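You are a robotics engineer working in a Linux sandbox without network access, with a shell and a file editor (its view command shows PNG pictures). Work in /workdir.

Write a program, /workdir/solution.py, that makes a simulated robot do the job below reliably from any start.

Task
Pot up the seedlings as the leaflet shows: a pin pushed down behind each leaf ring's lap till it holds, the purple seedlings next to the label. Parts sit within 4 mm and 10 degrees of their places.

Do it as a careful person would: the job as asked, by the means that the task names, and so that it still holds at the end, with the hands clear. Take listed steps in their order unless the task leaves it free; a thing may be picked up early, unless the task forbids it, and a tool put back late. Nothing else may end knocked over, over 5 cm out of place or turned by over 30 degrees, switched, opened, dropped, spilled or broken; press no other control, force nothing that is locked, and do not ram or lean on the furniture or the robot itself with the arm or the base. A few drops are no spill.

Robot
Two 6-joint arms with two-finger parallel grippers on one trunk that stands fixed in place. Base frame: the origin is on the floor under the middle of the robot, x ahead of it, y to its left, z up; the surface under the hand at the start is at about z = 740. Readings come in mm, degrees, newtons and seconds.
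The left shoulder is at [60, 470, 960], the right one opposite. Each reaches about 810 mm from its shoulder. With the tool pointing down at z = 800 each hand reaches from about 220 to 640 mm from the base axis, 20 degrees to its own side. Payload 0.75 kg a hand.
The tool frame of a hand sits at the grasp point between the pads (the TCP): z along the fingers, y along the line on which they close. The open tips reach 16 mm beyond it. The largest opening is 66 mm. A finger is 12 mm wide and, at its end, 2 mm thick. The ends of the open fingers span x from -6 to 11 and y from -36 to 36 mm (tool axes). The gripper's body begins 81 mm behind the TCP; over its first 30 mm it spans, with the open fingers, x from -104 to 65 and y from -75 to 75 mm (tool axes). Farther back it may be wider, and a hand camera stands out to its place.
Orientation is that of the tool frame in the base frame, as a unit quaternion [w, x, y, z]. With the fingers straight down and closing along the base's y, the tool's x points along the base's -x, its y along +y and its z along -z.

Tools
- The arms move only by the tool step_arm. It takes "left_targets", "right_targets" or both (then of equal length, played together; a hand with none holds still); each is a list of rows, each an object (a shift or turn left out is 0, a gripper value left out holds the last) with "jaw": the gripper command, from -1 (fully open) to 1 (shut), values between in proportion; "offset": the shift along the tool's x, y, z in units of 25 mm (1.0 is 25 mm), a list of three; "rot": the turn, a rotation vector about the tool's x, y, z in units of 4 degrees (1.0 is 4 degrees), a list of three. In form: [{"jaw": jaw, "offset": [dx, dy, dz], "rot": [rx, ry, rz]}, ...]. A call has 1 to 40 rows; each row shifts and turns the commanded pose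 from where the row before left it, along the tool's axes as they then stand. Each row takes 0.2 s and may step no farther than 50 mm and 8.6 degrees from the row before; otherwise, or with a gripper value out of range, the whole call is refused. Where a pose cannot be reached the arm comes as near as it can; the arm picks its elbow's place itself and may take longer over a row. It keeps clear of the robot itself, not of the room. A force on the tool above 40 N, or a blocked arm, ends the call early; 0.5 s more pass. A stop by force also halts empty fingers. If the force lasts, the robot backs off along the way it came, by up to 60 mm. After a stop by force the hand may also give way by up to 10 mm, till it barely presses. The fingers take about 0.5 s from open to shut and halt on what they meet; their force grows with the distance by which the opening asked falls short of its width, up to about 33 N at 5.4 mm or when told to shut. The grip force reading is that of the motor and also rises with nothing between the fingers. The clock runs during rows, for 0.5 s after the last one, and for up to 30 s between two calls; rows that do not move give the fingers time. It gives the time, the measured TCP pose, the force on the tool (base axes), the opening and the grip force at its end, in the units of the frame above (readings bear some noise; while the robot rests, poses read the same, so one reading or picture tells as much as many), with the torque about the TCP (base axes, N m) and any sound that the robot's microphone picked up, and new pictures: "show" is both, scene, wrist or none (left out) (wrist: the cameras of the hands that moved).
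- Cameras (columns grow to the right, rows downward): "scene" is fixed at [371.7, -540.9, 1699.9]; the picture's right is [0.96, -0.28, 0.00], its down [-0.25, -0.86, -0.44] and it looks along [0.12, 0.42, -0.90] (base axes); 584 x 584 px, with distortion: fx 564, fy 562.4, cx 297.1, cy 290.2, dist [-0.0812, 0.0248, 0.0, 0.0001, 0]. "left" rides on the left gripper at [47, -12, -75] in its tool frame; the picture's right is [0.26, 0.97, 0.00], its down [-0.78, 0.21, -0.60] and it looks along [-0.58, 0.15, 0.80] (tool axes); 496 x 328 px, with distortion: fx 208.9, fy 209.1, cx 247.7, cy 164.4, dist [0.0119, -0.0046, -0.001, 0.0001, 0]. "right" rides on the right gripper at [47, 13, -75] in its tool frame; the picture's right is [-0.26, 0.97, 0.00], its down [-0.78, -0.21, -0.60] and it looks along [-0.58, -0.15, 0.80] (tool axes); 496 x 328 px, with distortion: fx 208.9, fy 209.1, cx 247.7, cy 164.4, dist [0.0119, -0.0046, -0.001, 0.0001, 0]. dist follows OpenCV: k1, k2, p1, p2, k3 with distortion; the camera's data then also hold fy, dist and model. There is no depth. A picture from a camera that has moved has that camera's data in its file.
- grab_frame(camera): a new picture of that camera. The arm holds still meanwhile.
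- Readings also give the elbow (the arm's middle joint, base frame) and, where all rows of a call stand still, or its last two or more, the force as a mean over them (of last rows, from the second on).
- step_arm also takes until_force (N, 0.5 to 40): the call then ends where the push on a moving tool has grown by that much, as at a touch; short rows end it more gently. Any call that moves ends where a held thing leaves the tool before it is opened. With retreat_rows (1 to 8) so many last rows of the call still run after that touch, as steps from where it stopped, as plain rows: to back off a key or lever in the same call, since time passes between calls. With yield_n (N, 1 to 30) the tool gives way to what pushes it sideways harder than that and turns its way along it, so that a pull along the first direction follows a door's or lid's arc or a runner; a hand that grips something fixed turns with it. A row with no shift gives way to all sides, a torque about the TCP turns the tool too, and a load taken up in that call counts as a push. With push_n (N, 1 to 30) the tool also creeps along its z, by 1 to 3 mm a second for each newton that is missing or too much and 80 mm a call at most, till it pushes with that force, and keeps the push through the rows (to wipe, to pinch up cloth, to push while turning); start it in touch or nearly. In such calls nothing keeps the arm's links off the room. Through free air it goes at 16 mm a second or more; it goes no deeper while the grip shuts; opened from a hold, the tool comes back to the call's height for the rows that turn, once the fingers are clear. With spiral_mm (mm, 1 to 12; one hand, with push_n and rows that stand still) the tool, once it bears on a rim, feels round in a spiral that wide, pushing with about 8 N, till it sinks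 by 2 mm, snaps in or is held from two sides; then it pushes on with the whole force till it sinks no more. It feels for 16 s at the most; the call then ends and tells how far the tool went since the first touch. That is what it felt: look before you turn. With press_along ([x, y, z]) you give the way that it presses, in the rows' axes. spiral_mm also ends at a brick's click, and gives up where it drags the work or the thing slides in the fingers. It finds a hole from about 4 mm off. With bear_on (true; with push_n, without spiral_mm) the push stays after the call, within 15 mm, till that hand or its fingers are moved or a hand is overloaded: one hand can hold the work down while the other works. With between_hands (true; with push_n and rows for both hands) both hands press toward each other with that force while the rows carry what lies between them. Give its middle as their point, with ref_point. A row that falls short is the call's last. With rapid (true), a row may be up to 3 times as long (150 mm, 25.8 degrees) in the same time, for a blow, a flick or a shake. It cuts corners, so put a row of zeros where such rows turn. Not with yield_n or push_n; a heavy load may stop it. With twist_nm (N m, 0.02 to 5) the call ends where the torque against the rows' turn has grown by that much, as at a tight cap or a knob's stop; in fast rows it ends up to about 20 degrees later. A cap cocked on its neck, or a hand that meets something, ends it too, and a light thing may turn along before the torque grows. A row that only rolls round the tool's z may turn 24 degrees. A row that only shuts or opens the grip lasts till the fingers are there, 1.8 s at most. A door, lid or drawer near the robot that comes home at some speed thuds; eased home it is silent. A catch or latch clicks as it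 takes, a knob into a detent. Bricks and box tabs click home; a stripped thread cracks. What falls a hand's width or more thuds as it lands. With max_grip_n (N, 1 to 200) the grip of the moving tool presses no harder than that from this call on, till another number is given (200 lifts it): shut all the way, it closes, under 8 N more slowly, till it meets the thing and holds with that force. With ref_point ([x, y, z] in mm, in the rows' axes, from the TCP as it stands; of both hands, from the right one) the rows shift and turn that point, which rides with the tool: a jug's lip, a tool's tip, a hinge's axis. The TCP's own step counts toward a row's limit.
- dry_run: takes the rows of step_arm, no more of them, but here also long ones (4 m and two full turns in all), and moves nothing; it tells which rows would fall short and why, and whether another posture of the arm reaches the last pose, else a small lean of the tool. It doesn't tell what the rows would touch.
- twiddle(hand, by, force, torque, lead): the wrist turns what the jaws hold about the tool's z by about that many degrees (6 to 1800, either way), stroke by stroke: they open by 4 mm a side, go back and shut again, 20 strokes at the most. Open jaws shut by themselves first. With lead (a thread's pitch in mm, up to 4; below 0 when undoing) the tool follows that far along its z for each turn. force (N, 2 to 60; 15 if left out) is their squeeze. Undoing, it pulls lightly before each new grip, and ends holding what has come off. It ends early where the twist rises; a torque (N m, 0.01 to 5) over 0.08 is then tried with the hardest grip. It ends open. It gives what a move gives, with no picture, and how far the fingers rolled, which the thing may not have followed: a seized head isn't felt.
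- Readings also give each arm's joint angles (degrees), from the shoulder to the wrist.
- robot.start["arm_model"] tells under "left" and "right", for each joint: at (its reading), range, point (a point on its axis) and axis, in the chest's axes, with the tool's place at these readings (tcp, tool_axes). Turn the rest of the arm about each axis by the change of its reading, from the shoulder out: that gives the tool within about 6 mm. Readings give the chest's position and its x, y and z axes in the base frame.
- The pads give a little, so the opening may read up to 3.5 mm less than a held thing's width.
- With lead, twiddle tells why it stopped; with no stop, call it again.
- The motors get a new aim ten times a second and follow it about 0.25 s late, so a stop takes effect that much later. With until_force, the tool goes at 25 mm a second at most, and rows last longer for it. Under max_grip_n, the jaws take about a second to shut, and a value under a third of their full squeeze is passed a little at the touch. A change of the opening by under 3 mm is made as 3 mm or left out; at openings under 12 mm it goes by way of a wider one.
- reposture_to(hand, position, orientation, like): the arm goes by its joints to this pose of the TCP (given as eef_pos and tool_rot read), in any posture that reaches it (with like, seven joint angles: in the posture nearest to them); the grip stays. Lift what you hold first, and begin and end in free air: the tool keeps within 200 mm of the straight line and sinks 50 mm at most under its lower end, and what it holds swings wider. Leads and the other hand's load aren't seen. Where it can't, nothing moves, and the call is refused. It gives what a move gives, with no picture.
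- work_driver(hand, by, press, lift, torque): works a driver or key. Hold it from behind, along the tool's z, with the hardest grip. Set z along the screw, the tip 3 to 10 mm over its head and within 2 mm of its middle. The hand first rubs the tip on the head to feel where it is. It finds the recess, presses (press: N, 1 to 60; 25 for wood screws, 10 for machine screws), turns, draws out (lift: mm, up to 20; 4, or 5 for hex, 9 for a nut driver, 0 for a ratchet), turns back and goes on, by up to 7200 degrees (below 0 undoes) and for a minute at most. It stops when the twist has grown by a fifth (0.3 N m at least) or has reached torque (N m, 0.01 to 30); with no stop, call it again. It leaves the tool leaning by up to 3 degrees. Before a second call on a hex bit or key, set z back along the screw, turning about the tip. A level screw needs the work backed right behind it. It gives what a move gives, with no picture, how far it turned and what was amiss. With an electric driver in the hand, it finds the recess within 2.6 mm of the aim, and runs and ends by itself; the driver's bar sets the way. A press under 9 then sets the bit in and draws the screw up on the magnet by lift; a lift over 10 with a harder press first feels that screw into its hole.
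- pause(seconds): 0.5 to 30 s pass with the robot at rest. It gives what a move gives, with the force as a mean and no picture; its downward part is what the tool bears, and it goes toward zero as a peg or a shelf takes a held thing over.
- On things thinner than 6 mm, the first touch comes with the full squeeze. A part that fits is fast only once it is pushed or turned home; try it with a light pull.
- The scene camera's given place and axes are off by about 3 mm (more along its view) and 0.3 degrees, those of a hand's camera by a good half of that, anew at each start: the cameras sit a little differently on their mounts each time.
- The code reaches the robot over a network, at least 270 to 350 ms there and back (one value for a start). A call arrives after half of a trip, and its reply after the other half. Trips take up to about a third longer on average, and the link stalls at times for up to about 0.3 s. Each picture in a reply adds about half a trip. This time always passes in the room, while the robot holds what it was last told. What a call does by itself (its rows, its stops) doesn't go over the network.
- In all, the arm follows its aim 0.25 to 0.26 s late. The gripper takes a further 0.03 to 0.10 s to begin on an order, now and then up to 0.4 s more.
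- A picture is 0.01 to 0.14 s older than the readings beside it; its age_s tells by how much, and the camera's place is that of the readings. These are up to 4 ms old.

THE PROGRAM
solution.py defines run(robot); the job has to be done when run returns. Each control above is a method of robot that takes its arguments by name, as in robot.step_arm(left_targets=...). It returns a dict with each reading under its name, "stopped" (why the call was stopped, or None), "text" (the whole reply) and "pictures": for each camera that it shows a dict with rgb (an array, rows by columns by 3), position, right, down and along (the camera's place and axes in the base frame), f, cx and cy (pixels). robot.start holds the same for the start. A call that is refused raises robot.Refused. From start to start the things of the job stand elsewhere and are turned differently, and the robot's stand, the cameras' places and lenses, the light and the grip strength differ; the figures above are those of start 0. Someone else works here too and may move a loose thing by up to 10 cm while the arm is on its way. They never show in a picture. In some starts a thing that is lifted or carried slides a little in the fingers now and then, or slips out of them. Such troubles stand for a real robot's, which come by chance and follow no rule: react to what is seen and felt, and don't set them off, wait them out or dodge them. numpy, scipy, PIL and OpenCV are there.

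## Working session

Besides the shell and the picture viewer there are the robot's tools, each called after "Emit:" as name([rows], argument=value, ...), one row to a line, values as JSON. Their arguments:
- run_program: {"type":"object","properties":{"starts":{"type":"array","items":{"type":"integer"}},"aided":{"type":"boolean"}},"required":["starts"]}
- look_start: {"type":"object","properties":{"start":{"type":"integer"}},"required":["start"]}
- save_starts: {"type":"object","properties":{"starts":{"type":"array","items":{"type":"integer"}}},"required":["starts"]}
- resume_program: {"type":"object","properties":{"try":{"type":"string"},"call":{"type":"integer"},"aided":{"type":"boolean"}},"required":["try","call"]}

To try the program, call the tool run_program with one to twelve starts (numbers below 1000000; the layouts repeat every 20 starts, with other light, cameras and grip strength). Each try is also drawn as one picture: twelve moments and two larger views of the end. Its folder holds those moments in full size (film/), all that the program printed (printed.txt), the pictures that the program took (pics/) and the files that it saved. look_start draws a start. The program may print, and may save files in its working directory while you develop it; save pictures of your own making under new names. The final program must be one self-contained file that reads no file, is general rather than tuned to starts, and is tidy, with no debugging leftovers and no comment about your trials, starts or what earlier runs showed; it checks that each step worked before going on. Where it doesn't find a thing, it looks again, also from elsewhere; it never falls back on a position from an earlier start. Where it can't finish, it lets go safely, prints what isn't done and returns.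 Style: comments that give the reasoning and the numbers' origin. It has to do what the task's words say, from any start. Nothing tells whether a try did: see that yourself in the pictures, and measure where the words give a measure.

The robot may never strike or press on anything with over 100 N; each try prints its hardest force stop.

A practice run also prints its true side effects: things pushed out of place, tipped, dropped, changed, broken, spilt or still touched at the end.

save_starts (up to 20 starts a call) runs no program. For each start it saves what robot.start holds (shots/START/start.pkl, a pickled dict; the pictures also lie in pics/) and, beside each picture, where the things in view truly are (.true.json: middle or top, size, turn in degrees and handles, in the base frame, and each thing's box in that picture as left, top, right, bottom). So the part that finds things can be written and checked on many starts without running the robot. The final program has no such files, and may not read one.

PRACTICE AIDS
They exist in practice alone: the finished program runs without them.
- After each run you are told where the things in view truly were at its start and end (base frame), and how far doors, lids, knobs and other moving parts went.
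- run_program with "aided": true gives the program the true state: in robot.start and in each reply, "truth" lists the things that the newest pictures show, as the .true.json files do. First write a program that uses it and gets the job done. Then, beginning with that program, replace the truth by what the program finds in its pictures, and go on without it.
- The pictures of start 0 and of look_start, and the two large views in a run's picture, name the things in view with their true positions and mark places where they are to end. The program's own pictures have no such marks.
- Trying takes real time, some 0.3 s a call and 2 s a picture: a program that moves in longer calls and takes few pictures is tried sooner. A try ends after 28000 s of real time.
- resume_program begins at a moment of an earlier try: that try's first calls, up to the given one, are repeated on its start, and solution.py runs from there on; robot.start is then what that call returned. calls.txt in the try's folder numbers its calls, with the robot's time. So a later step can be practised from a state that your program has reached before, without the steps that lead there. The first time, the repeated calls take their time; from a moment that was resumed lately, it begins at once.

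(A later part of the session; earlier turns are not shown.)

View /workdir/tmp/a.png

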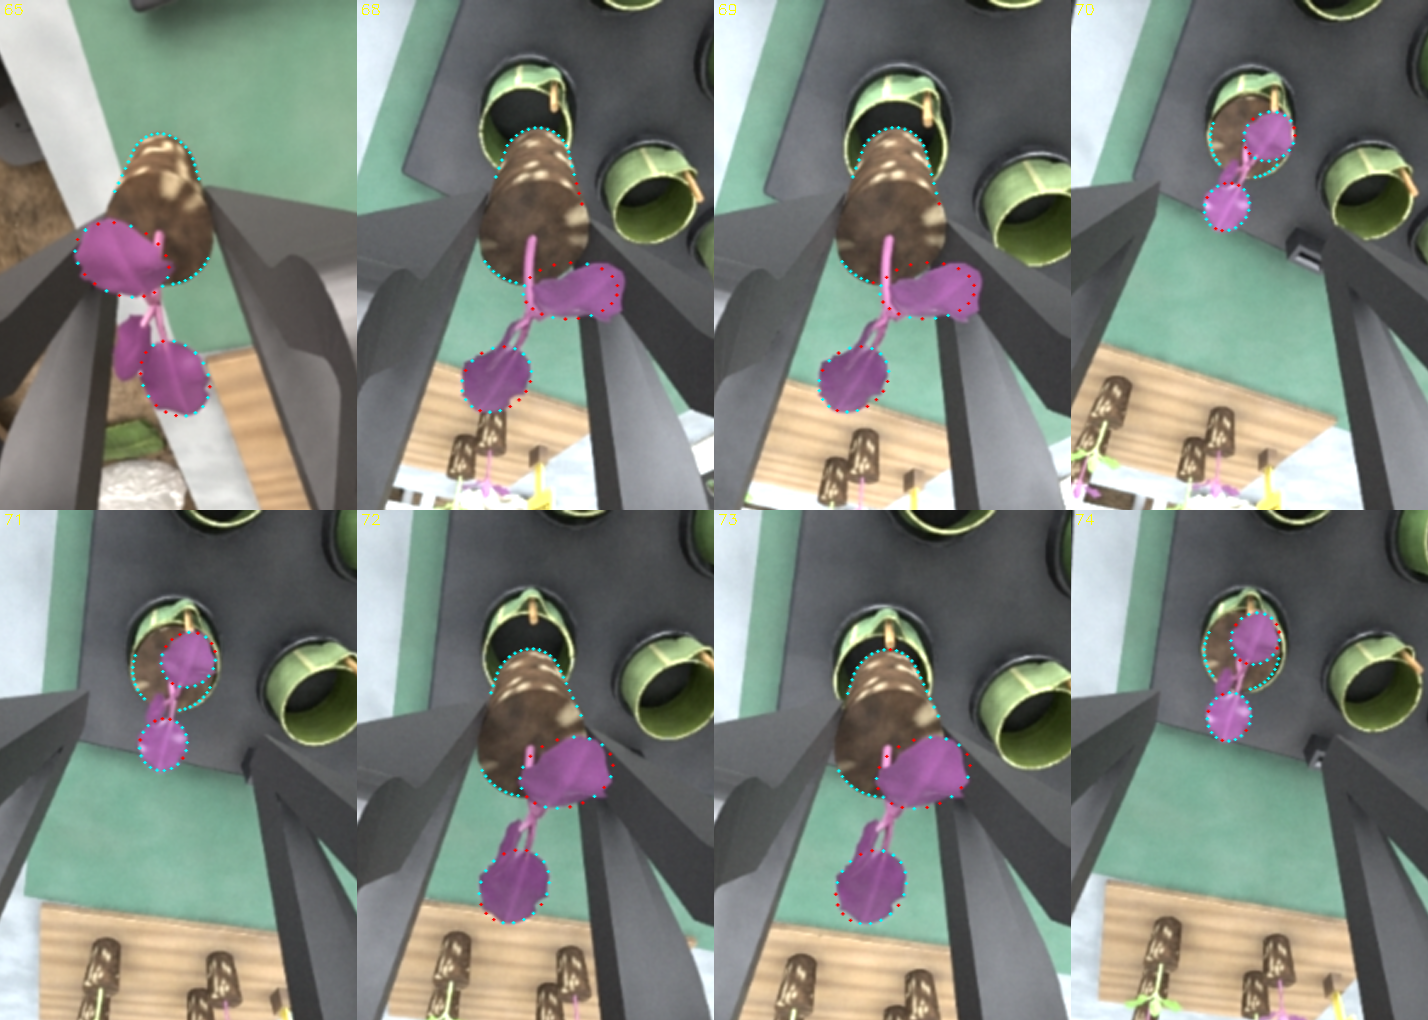

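```bash
cd /workdir && wc -l src/*.py && cat src/s1_base.py src/s2_arm.py
```

```text
  142 src/s1_base.py
  317 src/s2_arm.py
  265 src/s3_view.py
  123 src/s4_tray.py
  135 src/s5_ring.py
   89 src/s6_pin.py
  135 src/s7_plant.py
  178 src/s8_job.py
  210 src/s9_steps.py
 1594 total
import copy
import itertools
import re

import cv2
import numpy as np
from scipy import ndimage
from scipy.optimize import least_squares

# ---------------------------------------------------------------------------
# Small geometry helpers. Lengths are in mm and angles in degrees throughout.
# ---------------------------------------------------------------------------
UP = np.array([0.0, 0.0, 1.0])
DOWN = np.diag([-1.0, 1.0, -1.0])  # fingers straight down, camera on the robot's side


class Trouble(Exception):
    """A step did not work out; the text says what was seen or felt."""


def turn(vector):
    """Rotation matrix of a rotation vector."""
    return cv2.Rodrigues(np.radians(np.asarray(vector, float)))[0]


def turn_of(matrix):
    """Rotation vector of a rotation matrix."""
    return np.degrees(cv2.Rodrigues(np.ascontiguousarray(matrix))[0].ravel())


def about_z(angle):
    return turn([0, 0, angle])


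def about_y(angle):
    return turn([0, angle, 0])


def wrap(angle, period=360.0):
    return (angle + period / 2) % period - period / 2


def unit(v):
    return v / (np.linalg.norm(v, axis=-1, keepdims=True) + 1e-12)


def bearing(v):
    return np.degrees(np.arctan2(v[1], v[0]))


def heading(angle):
    return about_z(angle)[:, 0]


def at(xy, z):
    return np.array([xy[0], xy[1], z], float)


def apart(a, b):
    """Distance as seen from above."""
    return float(np.hypot(a[0] - b[0], a[1] - b[1]))


def tilt_of(axis):
    return float(np.degrees(np.arccos(np.clip(unit(axis)[2], -1, 1))))


def attitude(yaw, lean=0.0):
    """Tool axes with level jaws, facing `yaw`, the tips leaning that way by `lean`."""
    return about_z(yaw) @ about_y(-lean) @ DOWN


def placed(points, pose):
    """Points of a thing's own frame in the base frame; pose is (x, y, yaw)."""
    return np.asarray(points, float) @ about_z(pose[2]).T + at(pose, 0)


def line(a, b, count):
    """Points on a line, without its ends (corners blur in a picture)."""
    return np.linspace(np.asarray(a, float), np.asarray(b, float), count + 2)[1:-1]


def circle(centre, radius, count=48):
    a = np.linspace(0, 2 * np.pi, count, endpoint=False)
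    return np.asarray(centre, float) + radius * np.c_[np.cos(a), np.sin(a), 0 * a]


def arc(centre, radius, middle, half, count):
    a = np.radians(middle + np.linspace(-half, half, count))
    return np.asarray(centre, float) + radius * np.c_[np.cos(a), np.sin(a), 0 * a]


class Body:
    """Where a thing is: the origin and axes of its own frame, in the base frame."""

    def __init__(self, place, axes):
        self.place, self.axes = np.asarray(place, float), axes

    def put(self, place, axes):
        """The same thing somewhere else."""
        other = copy.copy(self)
        other.place, other.axes = np.asarray(place, float), axes
        return other

    def point(self, points):
        return self.place + np.asarray(points, float) @ self.axes.T

    def local(self, points):
        return (np.asarray(points, float) - self.place) @ self.axes

    def moved(self, values):
        """Shifted by three values and turned about its origin by three more."""
        return self.put(self.place + values[:3], turn([values[3], values[4], 0]) @ about_z(values[5]) @ self.axes)

    def raised(self, by):
        return self.put(self.place + by * UP, self.axes)

    def upright(self, twist=0.0):
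        return self.put(self.place, about_z(self.yaw + twist))

    def within(self, frame):
        """The same body in the frame of another one."""
        return self.put(frame.local(self.place), frame.axes.T @ self.axes)

    def carried(self, frame):
        """A body that is given in the frame of another one, in the base frame."""
        return self.put(frame.point(self.place), frame.axes @ self.axes)

    def hand_pose(self, held):
        """Where the hand is when the thing that it holds as `held` is here."""
        axes = self.axes @ held.axes.T
        return self.place - axes @ held.place, axes

    @property
    def yaw(self):
        return bearing(self.axes[:, 0])

    @property
    def tilt(self):
        return tilt_of(self.axes[:, 2])


# ---------------------------------------------------------------------------
# The arms
# ---------------------------------------------------------------------------
OPEN = 66.0  # largest opening
TIP = np.array([4.0, 0.0, 15.0])  # middle of the fingers' ends in the tool frame

# Friction holds each joint (base, shoulder, elbow, forearm, wrist, roll) anywhere in a band
# about its command, and the arm's weight shifts that band. These are the leads of the command
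# that keep a joint going backward and forward, as small test steps show them with the hand
# 500 mm out. They are refined from the readings while the arm works.
LEADS = np.array([[-0.27, -1.90, -1.00, -0.15, -0.17, -0.35], [0.23, -0.29, -0.20, 0.15, 0.07, 0.15]])
SMALLEST_STEP = np.array([0.04, 0.04, 0.08, 0.04, 0.03, 0.1])  # under 0.5 mm at the tool
STIFFNESS = 2400.0  # of shoulder and elbow, in N mm per degree
SPRING = 0.4  # what that makes at the tips, in N per mm upward, as measured against the tray
EASY_REACH = 580.0  # of the wrist from the shoulder, with the elbow still bent by 30 degrees


def eased(rows):
    """Shares of a way for each row, slower at both ends."""
    t = np.linspace(0, 1, int(1.2 * rows) + 2)[1:]
    return t - np.sin(2 * np.pi * t) / (4 * np.pi)


class Arm:
    """One arm: kinematics, moves that make up for the joints' friction, pictures.

    Poses given to and returned by its methods are true ones: the motors' readings
    corrected by `error` (an offset for each joint and a shift), which `calibrate`
    finds from pictures of the tray.
    """

    def __init__(self, robot, side):
        self.robot, self.side = robot, side
        model = robot.start["arm_model"][side]
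        points = np.array(model["point"])
        self.shoulder = points[1] + robot.start["chest position"]
        self.upper = np.linalg.norm(points[3] - points[1])
        self.fore = np.linalg.norm(points[5] - points[3])
        self.hand = np.linalg.norm(model["tcp"] - points[5])
        self.error = np.zeros(9)
        self.leads, self.doubt = LEADS.copy(), np.full(6, 0.1)
        self.opening, self.snapped, self.astray = OPEN, False, True
        self.held = self.lost_at = None  # the part in the hand, in the tool frame; where it may have dropped
        self.read(robot.start)
        self.command = self.joints.copy()
        picture, (place, axes) = robot.start["pictures"][side], self.forward(self.joints)
        self.mount_axes = axes.T @ camera_axes(picture)
        self.mount = axes.T @ (picture["position"] - place)

    # -- kinematics: a base turn, two links and a wrist whose three axes meet --

    def forward(self, q):
        a, b = np.radians([q[1], q[1] + q[2]])
        out = self.upper * np.sin(a) + self.fore * np.sin(b)
        high = self.upper * np.cos(a) + self.fore * np.cos(b)
        axes = about_z(q[0]) @ about_y(q[1] + q[2]) @ about_z(q[3]) @ about_y(q[4]) @ about_z(q[5])
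        return self.shoulder + out * heading(q[0]) + high * UP + self.hand * axes[:, 2], axes

    def inverse(self, place, axes):
        wrist = place - self.hand * axes[:, 2] - self.shoulder
        cosine = (wrist @ wrist - self.upper ** 2 - self.fore ** 2) / (2 * self.upper * self.fore)
        bend = np.arccos(np.clip(cosine, -1, 1))
        lift = np.arctan2(np.hypot(*wrist[:2]), wrist[2]) - np.arctan2(
            self.fore * np.sin(bend), self.upper + self.fore * np.cos(bend))
        m = (about_z(bearing(wrist)) @ about_y(np.degrees(lift + bend))).T @ axes
        return np.r_[bearing(wrist), np.degrees([
            lift, bend, np.arctan2(m[1, 2], m[0, 2]), np.arccos(np.clip(m[2, 2], -1, 1)),
            np.arctan2(m[2, 1], -m[2, 0])])]

    def slack(self, place, axes):
        """Degrees left before the arm is too stretched, folded or twisted to work well.

        The shoulder ends at 81 degrees from upright and the roll at 175; a straight
        elbow or wrist is singular.
        """
        q = self.joints_for(place, axes)
        return min(77 - q[1], (q[2] - 34) / 2, 150 - q[2], (q[4] - 18) / 2, 118 - q[4],
                   (75 - abs(q[3])) / 2, (165 - abs(q[5])) / 2)

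    # -- readings --

    def read(self, reply):
        self.reply = reply
        w, *v = unit(np.array(reply[self.side + "_tool_rot"]))
        axes = turn(unit(np.array(v)) * 2 * np.degrees(np.arctan2(np.linalg.norm(v), w)))
        self.joints = self.inverse(np.array(reply[self.side + "_eef_pos"]), axes)
        self.width = reply[self.side + "_width"]
        self.force = np.array(reply[self.side + "_force"], float)
        self.snapped |= "snap" in reply["text"]

    def pose_at(self, joints, error=None):
        error = self.error if error is None else error
        place, axes = self.forward(joints + error[:6])
        return place + error[6:], axes

    def joints_for(self, place, axes):
        return self.inverse(place - self.error[6:], axes) - self.error[:6]

    @property
    def place(self):
        return self.pose_at(self.joints)[0]

    @property
    def axes(self):
        return self.pose_at(self.joints)[1]

    @property
    def tool(self):
        return Body(*self.pose_at(self.joints))

    def point(self, in_tool):
        return self.tool.point(in_tool)

    # -- moving --

    def rows_for(self, commands):
        """Rows of step_arm for joint commands, and for each row the number of commands before it."""
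        rows, done, (place, axes) = [], [], self.forward(self.command)
        jaw = float(np.clip(1 - 2 * self.opening / OPEN, -1, 1))
        for index, q in enumerate(commands):
            next_place, next_axes = self.forward(q)
            shift, spin = next_place - place, turn_of(axes.T @ next_axes)
            parts = int(max(np.linalg.norm(shift) / 48, np.linalg.norm(spin) / 8.3)) + 1
            for _ in range(parts):
                rows.append({"jaw": jaw, "offset": (axes.T @ shift / parts / 25).round(6).tolist(),
                             "rot": (spin / parts / 4).round(6).tolist()})
                done.append(index)
                axes = axes @ turn(spin / parts)
            place, axes = next_place, next_axes
        return rows, done

    def send(self, commands, look=False, **options):
        """Play joint commands. Returns the picture at their end, if asked for."""
        while len(commands):
            rows, done = self.rows_for(commands)
            count = len(commands) if len(rows) <= 40 else done[40]
            shown = {"show": "wrist"} if look and count == len(commands) else {}
            targets = [row for row, index in zip(rows, done) if index < count]
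            self.read(self.robot.step_arm(**{self.side + "_targets": targets}, **shown, **options))
            self.command, stopped = np.array(commands[count - 1], float), self.reply["stopped"]
            if stopped or "out of reach" in self.reply["text"]:
                # The rest of the rows was dropped, and the arm is now told to stay where it is.
                self.command = self.joints + np.minimum(self.lead(self.joints, 1), 0)  # it has sagged since
                self.doubt, self.astray = self.doubt + 0.1, True
                if "left the tool" not in (stopped or ""):
                    raise Trouble(f"the {self.side} arm stopped: {stopped or 'out of reach'}")
                # A light grip on something soft sets this stop off, too. So the place is noted,
                # the move goes on, and the next picture tells whether the thing is gone.
                self.lost_at = self.place
                row = re.search(r"row (\d+)", stopped)
                count = min(done[int(row.group(1)) - 1] if row else count, len(commands) - 1)
            commands = commands[count:]
        return View(self) if look else None

    def lead(self, q, way):
        """How far the command must lie ahead of joints that go one way (-1, 1) or are to rest (0)."""
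        place, axes = self.forward(q)
        load = apart(place - 0.7 * self.hand * axes[:, 2], self.shoulder) / 500  # on the shoulder
        return (self.leads.mean(0) + way * (self.leads[1] - self.leads[0]) / 2) * [1, load, 1, 1, 1, 1]

    def follow(self, path, look=False, free=True):
        """Lead the joints along a path, and leave them in the middle of their bands, where they don't creep.

        Unless the hand may bear on something (`free` false), the lag that is left at the
        end teaches where the bands lie.
        """
        commands, start, last, way = [], self.joints, self.joints, np.zeros(6)
        for q in path:
            moves = np.abs(q - last) > SMALLEST_STEP
            way, last = np.where(moves, np.sign(q - last), way), np.where(moves, q, last)
            commands.append(last + self.lead(last, way))
        view = self.send(commands + commands[-1:] * 2 + [last + self.lead(last, 0)], look)
        if free:
            # A Kalman filter on each band's place; a single move ends about 0.15 degrees off by chance.
            self.doubt += 0.001 + 0.0002 * np.abs(last - start).max()
            short = np.clip(last - self.joints, -1, 1)
            gain = self.doubt / (self.doubt + 0.15 ** 2) * ((way != 0) | (np.abs(short) > 0.2))
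            self.doubt *= 1 - gain
            usual = LEADS[1] - LEADS[0]
            width = np.clip(self.leads[1] - self.leads[0] + 0.1 * way * np.clip(short, -0.2, 0.2), 0.6 * usual, 2 * usual)
            self.leads = self.leads.mean(0) + gain * short + np.outer([-0.5, 0.5], width)
        return view

    def reposture(self, place, axes):
        """Go to a pose in free air by the robot's own planner, after which the command is known exactly."""
        q = self.joints_for(place, axes)
        q = q + self.lead(q, 0)
        place, axes = self.forward(q)
        half_turn = np.radians(turn_of(axes)) / 2
        angle = np.linalg.norm(half_turn)
        self.read(self.robot.reposture_to(
            hand=self.side, position=place.tolist(), orientation=[np.cos(angle), *(np.sin(angle) * unit(half_turn))]))
        self.command, self.leads = q, self.leads - self.leads.mean(0) + LEADS.mean(0)
        self.doubt, self.astray = self.doubt + 0.02, False

    def straight(self, start, end, step):
        """Joint angles along a straight line between two poses, at about `step` mm a row."""
        spin = turn_of(end[1] @ start[1].T)
        rows = max(np.linalg.norm(end[0] - start[0]) / step, np.linalg.norm(spin) / min(5.0, step / 2))
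        return [self.joints_for(start[0] + s * (end[0] - start[0]), turn(s * spin) @ start[1]) for s in eased(rows)]

    def move(self, place, axes=None, step=15.0, look=False, free=True):
        end = place, self.axes if axes is None else axes
        return self.follow(self.straight((self.place, self.axes), end, step), look, free)

    def within_reach(self, place, axes):
        """The place, drawn toward the shoulder as far as the arm needs it."""
        back = unit(at(self.shoulder - place, 0))
        return next((place + d * back for d in range(0, 300, 4) if self.joints_for(place + d * back, axes)[2] > 20), place)

    def travel(self, place, axes, height, look=False):
        """Up to `height`, across and down again.

        Across it goes joint by joint, which never winds the wrist past its stop and bows
        upward, not downward.
        """
        stops = [(self.place, self.axes)]
        for p, a in stops[0], (place, axes):
            stops.append((self.within_reach(at(p, max(height, p[2])), a), a))
        if self.astray and height:  # after a stop the command is known only roughly
            self.move(*stops[1])
            self.reposture(*stops[1])
            stops[0] = stops[1]
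        first, last = (self.joints_for(*stop) for stop in stops[1:])
        rows = max(np.linalg.norm(stops[2][0] - stops[1][0]) / 30, np.abs(last - first).max() / 6)
        return self.follow(self.straight(*stops[:2], 20) + [first + s * (last - first) for s in eased(rows)]
                           + self.straight(stops[2], (place, axes), 15), look)

    def lean_for(self, points, facing):
        """The least lean with which the tool reaches points near the table, facing that way."""
        offset = (np.asarray(points) - self.shoulder)[..., :2]
        along = offset @ heading(facing)[:2]
        room = along ** 2 - (offset ** 2).sum(-1) + EASY_REACH ** 2
        needed = np.where(room > 0, along - np.sqrt(np.abs(room)), np.inf)
        return np.degrees(np.arcsin(np.clip(needed / self.hand, 0, 1)))

    def facing(self, point):
        return bearing(point - self.shoulder)

    def jacobian(self, in_tool):
        """Shift of a point of the tool per degree of each joint."""
        def where(q):
            place, axes = self.pose_at(q)
            return place + axes @ in_tool
        return np.array([(where(self.joints + d) - where(self.joints)) / 0.01 for d in np.eye(6) * 0.01]).T

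    def nudge(self, shift, in_tool, look=False, free=True):
        """Shift a point of the tool by a millimetre or two.

        The big joints stick and slip in steps of 1 to 2 mm, the wrist's in steps of a
        third of that. So the wrist does all sideways work and the shoulder the height.
        """
        used, rows = ([1, 3, 4], 3) if shift[2] else ([3, 4], 2)
        change = np.zeros(6)
        change[used] = np.linalg.solve(self.jacobian(in_tool)[:rows, used], shift[:rows])
        return self.follow([self.joints + change], look, free)

    def trim(self, in_tool, target, within=0.7, height=2.0):
        """Take out what friction has left of a move, going by the readings."""
        for _ in range(7):
            miss = target - self.point(in_tool)
            miss[2] *= abs(miss[2]) > height
            if np.linalg.norm(miss) < within or self.astray:
                break
            if np.linalg.norm(miss) < 6:
                self.nudge(miss, in_tool)
            else:
                self.move(self.place + miss, step=3.0)

    def bring(self, in_tool, target, axes, within=0.7, step=10.0):
        """Bring a point of the tool to a target."""
        self.move(target - axes @ in_tool, axes, step)
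        self.trim(in_tool, target, within)

    def press(self, in_tool, target, most):
        """Push a point of the tool straight down to a target, or until a snap is heard or it bears `most` newtons.

        Sending the tool deeper would not do: under load the shoulder lags behind and the wrist
        doesn't, which swings the tips out by half the lag. So the load is put on shoulder and
        elbow in small steps, and the wrist keeps the point over the target. Returns whether it snapped.
        """
        load, share, self.snapped = 0.0, 1.0, False  # `share` of a step turns into motion, the rest into load
        for _ in range(40):
            height = self.point(in_tool)[2]
            if self.snapped or load > most or height < target[2]:
                break
            step = 3 + load / 5
            self.bear(in_tool, at(target, height - share * step), load + (1 - share) * step * SPRING)
            share = (share + np.clip((height - self.point(in_tool)[2]) / step, 0, 1)) / 2
            load = max((self.command - self.joints - self.lead(self.joints, 1))[1] / self.give(in_tool)[1], 0)
        for rest in np.arange(load - 6, 0, -6):
            self.bear(in_tool, at(target, self.point(in_tool)[2]), rest)
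        self.nudge(at(target - self.point(in_tool), 0), in_tool, free=False)
        return self.snapped

    def give(self, in_tool):
        """Degrees by which shoulder and elbow yield to each newton from below."""
        return -np.degrees(self.jacobian(in_tool)[2]) * [0, 1, 1, 0, 0, 0] / STIFFNESS

    def bear(self, in_tool, target, load):
        """One step of `press`: the commands that hold a point at a target against a load."""
        miss = target - self.point(in_tool)
        change = self.joints_for(self.place + miss * UP, self.axes) - self.joints
        change[3:5] += np.linalg.solve(self.jacobian(in_tool)[:2, 3:5], miss[:2])
        way = np.r_[0, 1, 0, np.clip(change[3:5] / 0.1, -1, 1), 0]
        q = self.joints + change
        command = q + self.lead(q, way) + load * self.give(in_tool)
        self.send([(self.command + command) / 2, command])

    def jaws(self, opening, force=200, rows=4, look=False):
        self.opening = opening
        return self.send([self.command] * rows, look, max_grip_n=force)

    def look(self):
        return self.send([self.command], look=True)
```

```bash
cd /workdir && cat src/s3_view.py src/s4_tray.py
```

```text
# ---------------------------------------------------------------------------
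# Pictures, and fitting known outlines to them
# ---------------------------------------------------------------------------
# Outline of the finger on the tool's +y side when fully open, in the tool frame: a point
# on its back, the two corners of its end and a point on its inner edge.
FINGER = np.array([[12.1, 44.25, -5.0], [8.9, 33.1, 14.5], [-0.65, 32.5, 13.1], [-10.6, 35.3, -15.0]])
# Its root, generously, for masking it out of pictures.
FINGER_ROOT = np.array([[22.0, 80.0, -40.0], [-22.0, 34.0, -55.0], [22.0, 33.0, -45.0], [-22.0, 90.0, -55.0]])


def camera_axes(picture):
    u, _, vt = np.linalg.svd(np.c_[picture["right"], picture["down"], picture["along"]])
    return u @ vt


def sample(image, pixels):
    return ndimage.map_coordinates(image, [pixels[..., 1], pixels[..., 0]], order=1, mode="nearest")


class View:
    """A hand camera's picture, with the pose of the hand that took it."""

    def __init__(self, arm):
        picture = arm.reply["pictures"][arm.side]
        self.arm, self.joints, self.width = arm, arm.joints, arm.width
        self.rgb = cv2.GaussianBlur(np.asarray(picture["rgb"], np.float32), (0, 0), 0.6)
        self.focal = np.array([picture["f"], picture["fy"]])
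        self.centre = np.array([picture["cx"], picture["cy"]])
        self.distortion = np.array(picture["dist"], float)
        self.correct()
        # Measures in per cent of the brightness, so that exposure does not matter. Colour is
        # divided by the neighbourhood's brightness: a pixel's own would shift the edges.
        red, green, blue = np.moveaxis(self.rgb, 2, 0)
        grey = self.rgb.mean(2)
        self.around = around = (cv2.GaussianBlur(grey, (0, 0), 6) + 25) / 100
        self.light = grey / around
        self.greenness = cv2.GaussianBlur(green - red, (0, 0), 0.7) / around
        self.warmth = cv2.GaussianBlur(red - blue, (0, 0), 0.5) / around
        self.whole = np.zeros(self.light.shape, np.float32)
        self.whole[3:-3, 3:-3] = 1
        self.free = self.whole.copy()
        for sign in (-1, 1):
            finger = (np.r_[FINGER, FINGER_ROOT] - [0, (OPEN - self.width) / 2, 0]) * [1, sign, 1]
            self.hide(self.tool.point(finger), 4)
        self.fingers = self.free == 0

    def correct(self):
        """Place the camera by what is now known of the arm."""
        self.tool = Body(*self.arm.pose_at(self.joints))
        self.eye, self.axes = self.tool.point(self.arm.mount), self.tool.axes @ self.arm.mount_axes

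    def project(self, points):
        local = (np.asarray(points, float) - self.eye) @ self.axes
        flat = np.clip(local[..., :2] / np.maximum(local[..., 2:], 1.0), -20, 20)
        x, y = flat[..., 0], flat[..., 1]
        r = np.minimum(x * x + y * y, 3.0)  # the lens model holds inside the picture only
        k1, k2, p1, p2, k3 = self.distortion
        gain = 1 + r * (k1 + r * (k2 + r * k3))
        return np.stack([x * gain + 2 * p1 * x * y + p2 * (r + 2 * x * x),
                         y * gain + p1 * (r + 2 * y * y) + 2 * p2 * x * y], -1) * self.focal + self.centre

    def pixels_per_mm(self, point):
        return self.focal[0] / max((point - self.eye) @ self.axes[:, 2], 1.0)

    def read(self, image, points):
        return sample(image, self.project(points))

    def ray(self, pixels):
        pixels = np.asarray(pixels, float)
        matrix = np.array([[self.focal[0], 0, self.centre[0]], [0, self.focal[1], self.centre[1]], [0, 0, 1]])
        flat = cv2.undistortPoints(pixels.reshape(-1, 1, 2), matrix, self.distortion)[:, 0]
        return unit(np.c_[flat, np.ones(len(flat))] @ self.axes.T).reshape(pixels.shape[:-1] + (3,))

    def on_level(self, pixels, z):
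        ray = self.ray(pixels)
        return self.eye + ray * (z - self.eye[2]) / np.minimum(ray[..., 2:], -1e-3)

    def silhouette(self, points, margin=0):
        """Mask of the convex body that the points span."""
        mask = np.zeros(self.light.shape, np.uint8)
        hull = cv2.convexHull(np.round(self.project(points)).astype(np.int32))
        cv2.fillConvexPoly(mask, hull, 1)
        if margin:
            cv2.polylines(mask, [hull], True, 1, 2 * margin)
        return mask > 0

    def hide(self, points, margin=2):
        """Leave a body that is in the way out of all that is measured from now on."""
        self.free[self.silhouette(points, margin)] = 0

    def grey(self, image):
        """What a colour measure reads on grey in this light: the fingers are grey."""
        return float(np.median(image[self.fingers]))

    def leaf(self):
        """1 where the picture has the warm green of leaves; the mat's green is bluish."""
        red, green, blue = np.moveaxis(self.balanced(), 2, 0)
        return ((green > 1.04 * red) & (green > 1.2 * blue) & (red > blue)).astype(np.float32)

    def wood(self):
        return ((self.warmth > self.grey(self.warmth) + 10) & (self.greenness < self.grey(self.greenness) - 3)).astype(np.float32)

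    def tint(self, colour):
        """High where the picture has the colour of green leaves, purple leaves or the yellow label."""
        red, green, blue = np.moveaxis(self.balanced(), 2, 0)
        return {"green": np.minimum(green - red, red - blue), "purple": np.minimum(red, blue) - green,
                "yellow": np.minimum(red, green) - blue}[colour] / self.around

    def balanced(self):
        """The picture without the camera's colour cast."""
        cast = np.array([np.median(self.rgb[..., c][self.fingers] / self.rgb[self.fingers].mean(1).clip(1))
                         for c in range(3)])
        return self.rgb / cast

    def sees(self, points):
        return self.read(self.free, points) > 0.99

    def plan(self, image, centre, z, half, cell):
        """An image as seen from straight above on the level z; rows run along x."""
        steps = np.arange(-half, half + cell / 2, cell)
        x, y = np.meshgrid(centre[0] + steps, centre[1] + steps, indexing="ij")
        grid = np.stack([x, y, np.full_like(x, z)], -1)
        pixels = self.project(grid).astype(np.float32)
        seen = cv2.remap(self.free, pixels, None, cv2.INTER_NEAREST, borderValue=0) > 0
        return cv2.remap(image, pixels, None, cv2.INTER_LINEAR), seen, grid


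class Curve:
    """Points along an edge or line of a model, and what it looks like in a picture.

    kind "line": brighter than both sides; "rise" / "fall": the image rises / falls
    toward the right of the way that the points run in the picture. `least` is the contrast
    that counts, and `free` marks where nothing hides it, if not the view's own mask.
    """

    def __init__(self, points, image, kind, least, free=None):
        self.points, self.image, self.kind, self.least, self.free = points, image, kind, least, free

    def seen(self, view):
        return view.read(view.free if self.free is None else self.free, self.points) > 0.99

    def response(self, pixels, normals):
        def across(offset):
            return sample(self.image, pixels + offset * normals)
        if self.kind == "line":
            return across(0) - (across(-1.6) + across(1.6)) / 2
        step = across(0.9) - across(-0.9)
        return step if self.kind == "rise" else -step

    def normals(self, view):
        pixels = view.project(self.points)
        return pixels, unit(np.gradient(pixels, axis=0))[:, ::-1] * [-1, 1]

    def search(self, view, reach):
        """For each point: the best match across the curve, the normal, seen?, matched?"""
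        pixels, normals = self.normals(view)
        offsets = np.arange(-reach, reach + 0.01, 0.25)
        profile = self.response(pixels[:, None] + normals[:, None] * offsets[:, None], normals[:, None])
        best = profile.argmax(1)
        inner = np.clip(best, 1, len(offsets) - 2)
        a, b, c = (profile[np.arange(len(best)), inner + d] for d in (-1, 0, 1))
        found = pixels + normals * (offsets[inner] + 0.125 * np.clip((a - c) / (a - 2 * b + c - 1e-6), -2, 2))[:, None]
        seen = self.seen(view)
        matched = seen & (b > self.least) & (best == inner)
        return found, normals, seen, matched


class Fit:
    """Parameters of a model that make its curves lie on the picture's edges.

    `model(values)` gives the curves. Each round looks for them a little less far around
    the present guess and solves by robust least squares; `spread` says how far each
    value may be expected to lie from its first guess. `share` is the part of the
    visible points that ended on an edge, `scatter` each value's standard error.
    """

    def __init__(self, view, model, guess, spread, reaches, start=None):
        guess, spread = np.array(guess, float), np.array(spread, float)
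        values = guess if start is None else start
        self.tool = view.tool

        def project(v):
            points = np.concatenate([curve.points for curve in model(v)])
            return view.project(points)

        for reach in reaches:
            curves = model(values)
            found, normals, seen, matched = (np.concatenate(part) for part in zip(
                *(curve.search(view, reach) for curve in curves)))
            here = project(values)
            slopes = np.array([((project(values + d) - here) * normals).sum(1) / 0.02
                               for d in np.eye(len(values)) * 0.02]).T
            miss, change = ((found - here) * normals).sum(1), np.zeros(len(values))
            # Neighbouring points err alike, so each counts as if good to 0.7 px only.
            scale = max(0.35, reach / 4)
            for _ in range(6):
                weights = matched / (1 + ((miss - slopes @ change) / scale) ** 2) / (2 * scale) ** 2
                normal = slopes.T @ (slopes * weights[:, None]) + np.diag(spread ** -2.0)
                change = np.linalg.solve(normal, slopes.T @ (weights * miss) + (guess - values) / spread ** 2)
            values = values + change
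        self.values, self.curves = values, model(values)
        self.scatter = np.sqrt(np.diag(np.linalg.inv(normal)))
        self.miss = miss - slopes @ change
        self.hit, self.seen = matched & (np.abs(self.miss) < 0.8), seen
        self.share = self.hit.sum() / max(seen.sum(), 1)

    def share_of(self, first, last=None):
        """Hit and seen points of some of the curves."""
        ends = np.cumsum([0] + [len(curve.points) for curve in self.curves])
        part = slice(ends[first], ends[first + 1 if last is None else last])
        return self.hit[part].sum() / max(self.seen[part].sum(), 1), int(self.seen[part].sum())


def shifted(curves, pivot, lift, tilt_x, tilt_y):
    """Curves of a model that is raised and tilted about a point."""
    axes = turn([tilt_x, tilt_y, 0])
    for curve in curves:
        curve.points = (curve.points - pivot) @ axes.T + pivot + lift * UP
    return curves


def peaks(score, count, gap):
    """Indices of the highest places of a map, at least `gap` cells apart."""
    score = np.nan_to_num(score, nan=-1e9)
    top = (score == ndimage.maximum_filter(score, gap)) & (score > -1e9)
    return sorted(zip(*np.nonzero(top)), key=lambda index: -score[index])[:count]


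def local_mean(image, seen, kernel, least):
    """Mean of the seen cells under a kernel; NaN where under `least` of them are seen."""
    kernel, seen = kernel.astype(np.float32) / kernel.sum(), seen.astype(np.float32)
    total, part = (cv2.filter2D(a, -1, kernel, borderType=cv2.BORDER_CONSTANT) for a in (image * seen, seen))
    return np.where(part > least, total / np.maximum(part, 1e-6), np.nan)


def strength(view, curves, most=2):
    """How well curves lie on their edges as they stand, for choosing among first guesses."""
    return sum(np.clip(c.response(*c.normals(view)) / c.least, 0, most) @ c.seen(view) for c in curves)


def calibrate_mount(arm, views):
    """Find where the camera really sits from the outline of the open fingers.

    It is off by a few millimetres, more than a pin allows. The fingers may be darker or
    brighter than the ground, but only they keep their colour from view to view.
    """
    view = views[0]
    change = np.hypot(np.std([v.warmth for v in views], 0), np.std([v.greenness for v in views], 0))

    def model(offset):
        return [Curve(view.tool.point(line(a, b, count) * [1, sign, 1] - offset), change,
                      "rise" if sign > 0 else "fall", 2.5, view.whole)
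                for sign in (-1, 1) for a, b, count in zip(FINGER, FINGER[1:], (24, 8, 24))]

    guesses = itertools.product(np.arange(-5, 5.1), np.arange(-5, 5.1), np.arange(-7.5, 7.6, 2.5))
    guess = max(guesses, key=lambda offset: strength(view, model(np.array(offset))))
    fit = Fit(view, model, guess, [3, 3, 3], (3, 2.5, 2))
    if fit.share < 0.7:
        raise Trouble(f"the {arm.side} camera does not show the fingers clearly")
    arm.mount = arm.mount + fit.values
    for view in views:
        view.correct()
    return fit


# ---------------------------------------------------------------------------
# The tray. Its frame: x along the rows, y from the front toward the label.
# The sizes of all things were measured in hand camera pictures.
# ---------------------------------------------------------------------------
TABLE = 740.0
BOARD = TABLE + 8  # top of both boards
PLATE = TABLE + 12  # top of the tray's plate, whose edge is 8 mm thick
COLLAR = PLATE + 10
SEAT = PLATE + 2  # what stands in a collar rests at this height
TRAY_HALF = np.array([115.0, 90.0])
SOCKETS = np.array([[x, y, 0.0] for y in (25, -45) for x in (70, 0, -70)])  # label's row first
SLOT = np.array([0.0, 75.0, TABLE + 34])


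def corners(pose, z=0.0):
    return placed([[*TRAY_HALF * s, z] for s in ((1, 1), (-1, 1), (-1, -1), (1, -1))], pose)


def tray_curves(view, values):
    """The plate's outline on the green mat, and the tops of the collars' dark walls."""
    curves, outline = [], corners(values[:3])
    for a, b in zip(outline, np.roll(outline, -1, 0)):
        side_seen = np.cross(b - a, view.eye - a)[2] < 0
        curves.append(Curve(line(a, b, 50) + UP * (PLATE - 8 * side_seen), view.greenness, "rise", 3))
    for socket in placed(SOCKETS, values[:3]):
        near = bearing(view.eye - socket)
        curves.append(Curve(arc(at(socket, COLLAR - 0.3), 23.75, near, 70, 12), view.light, "fall", 4))
        curves.append(Curve(arc(at(socket, COLLAR - 2.5), 20.25, near + 180, 70, 12), view.light, "rise", 4))
    return shifted(curves, at(values, PLATE), *values[3:])


def fit_tray(view, pose, rough=False, lift=0.0):
    """Values: x, y, yaw, and how far the tray seems raised and tilted. None if it isn't there.

    `rough` allows for an arm that is not calibrated yet.
    """
    level = [15, 4, 4] if rough else [1.5, 0.4, 0.4]
    fit = Fit(view, lambda v: tray_curves(view, v)[:4], [*pose, 0, 0, 0], [15, 15, 5, *level],
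              (20, 14, 8, 4) if rough else (10, 6, 4), np.array([*pose, lift, 0, 0]))
    fit = Fit(view, lambda v: tray_curves(view, v), [*pose, 0, 0, 0], [30, 30, 10, *level], (5, 3, 2, 2), fit.values)
    (outline, outline_seen), (collars, collars_seen) = fit.share_of(0, 4), fit.share_of(4, 16)
    good = outline > 0.5 and outline_seen > 25 and (collars > 0.5 or collars_seen < 10 and not rough)
    return fit if good and fit.scatter[:2].max() < 1.5 else None


def search_tray(view, rough=False):
    """Look all over a picture for a grey rectangle of the tray's size with green round it."""
    cell, yaws, fits = 5.0, np.arange(0, 180, 5), []
    x, y = np.meshgrid(*[np.arange(-34, 35) * cell] * 2, indexing="ij")
    for lift in (0, -25, 25) if rough else (0,):  # a camera that is tilted sees it too large or small
        green, seen, grid = view.plan(view.greenness - view.grey(view.greenness), (470, 40), PLATE + lift, 350, cell)
        scores = []
        for c, s, _ in map(heading, yaws):
            outside = np.maximum(np.abs(c * x + s * y) - TRAY_HALF[0], np.abs(c * y - s * x) - TRAY_HALF[1])
            scores.append(local_mean(np.clip(green, 0, 30), seen, (outside > 3) & (outside < 22), 0.3)
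                          - local_mean(np.minimum(np.abs(green), 30), seen, outside < -3, 0.4))
        fits += [fit_tray(view, (*grid[i, j, :2], yaws[k] - flip), rough, lift)
                 for k, i, j in peaks(np.array(scores), 3, 7) for flip in (0, 180)]
    return max(filter(None, fits), key=lambda fit: fit.hit.sum(), default=None)


def calibrate(arm, sightings):
    """Fit the joints' offsets to (view, fit) pairs of the resting tray. Returns its pose and each view's misfit."""
    measured = []  # the hand's pose in the tray's frame
    for view, fit in sightings:
        x, y, yaw, lift, tilt_x, tilt_y = fit.values
        axes = turn([tilt_x, tilt_y, 0]) @ about_z(yaw)
        measured.append((view.joints, axes.T @ (fit.tool.place - [x, y, PLATE + lift]), axes.T @ fit.tool.axes))
    first = sightings[-1][1].values[:3]

    def misses(v):
        error, pose = v[:9], v[9:]
        parts = []
        for joints, place, axes in measured:
            true_place, true_axes = arm.pose_at(joints, error)
            parts += [(placed(place, pose) + PLATE * UP - true_place) / 0.6,
                      turn_of(about_z(pose[2]) @ axes @ true_axes.T) / 0.15]
        # As the robot's description says, the readings are some degrees off but only some
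        # millimetres at the tips.
        parts += [error / [1.5, 0.5, 0.7, 4, 2, 3, 20, 20, 20],
                  (arm.pose_at(joints, error)[0] - arm.forward(joints)[0]) / 8,
                  (pose - first) / 100]
        return np.concatenate(parts)

    solution = least_squares(misses, np.r_[arm.error, first], loss="soft_l1", f_scale=1.5)
    arm.error = solution.x[:9]
    for view, _ in sightings:
        view.correct()
    return solution.x[9:], np.abs(solution.fun[:6 * len(measured)]).reshape(-1, 6).max(1)


class Mat:
    """Map of the mat as far as the boards leave it free. The tray is kept on it, and so on the table."""

    CELL = 3.0

    def __init__(self, views, tray):
        mat = wood = looks = 0
        for view in views:
            green, seen, self.grid = view.plan(view.greenness - view.grey(view.greenness), tray, TABLE, 330, self.CELL)
            warm = view.plan(view.warmth - view.grey(view.warmth), tray, TABLE, 330, self.CELL)[0]
            mat = mat + (seen & (green > 12) & (warm < 0))  # leaves are a warmer green
            wood, looks = wood + (seen & (green < -5) & (warm > 15)), looks + seen
        mat, wood = (cv2.morphologyEx((votes > 0.45 * looks).astype(np.uint8), cv2.MORPH_OPEN, np.ones((size, size)))
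                     for votes, size in ((mat, 3), (wood, 7)))
        # Only the green patches that reach up to the tray are mat; it goes on under the tray.
        labels = cv2.connectedComponents(mat)[1]
        beside = (np.abs((self.grid - at(tray, TABLE)) @ about_z(tray[2]))[..., :2] < TRAY_HALF + 25).all(-1)
        cells = cv2.findNonZero(np.isin(labels, labels[beside & (mat > 0)]).astype(np.uint8))
        if cells is None or len(cells) * self.CELL ** 2 < 30000:
            raise Trouble("the mat under the tray is not seen")
        free = cv2.fillConvexPoly(np.zeros_like(mat), cv2.convexHull(cells), 1) * (1 - wood)
        self.room_map = cv2.distanceTransform(free, cv2.DIST_L2, 5) * self.CELL
        self.middle = self.places(30).mean(0)

    def room(self, points):
        """How far points are from the mat's edge or a board."""
        return sample(self.room_map, (np.asarray(points)[..., :2] - self.grid[0, 0, :2])[..., ::-1] / self.CELL)

    def places(self, least):
        return self.grid[self.room_map >= least]
```

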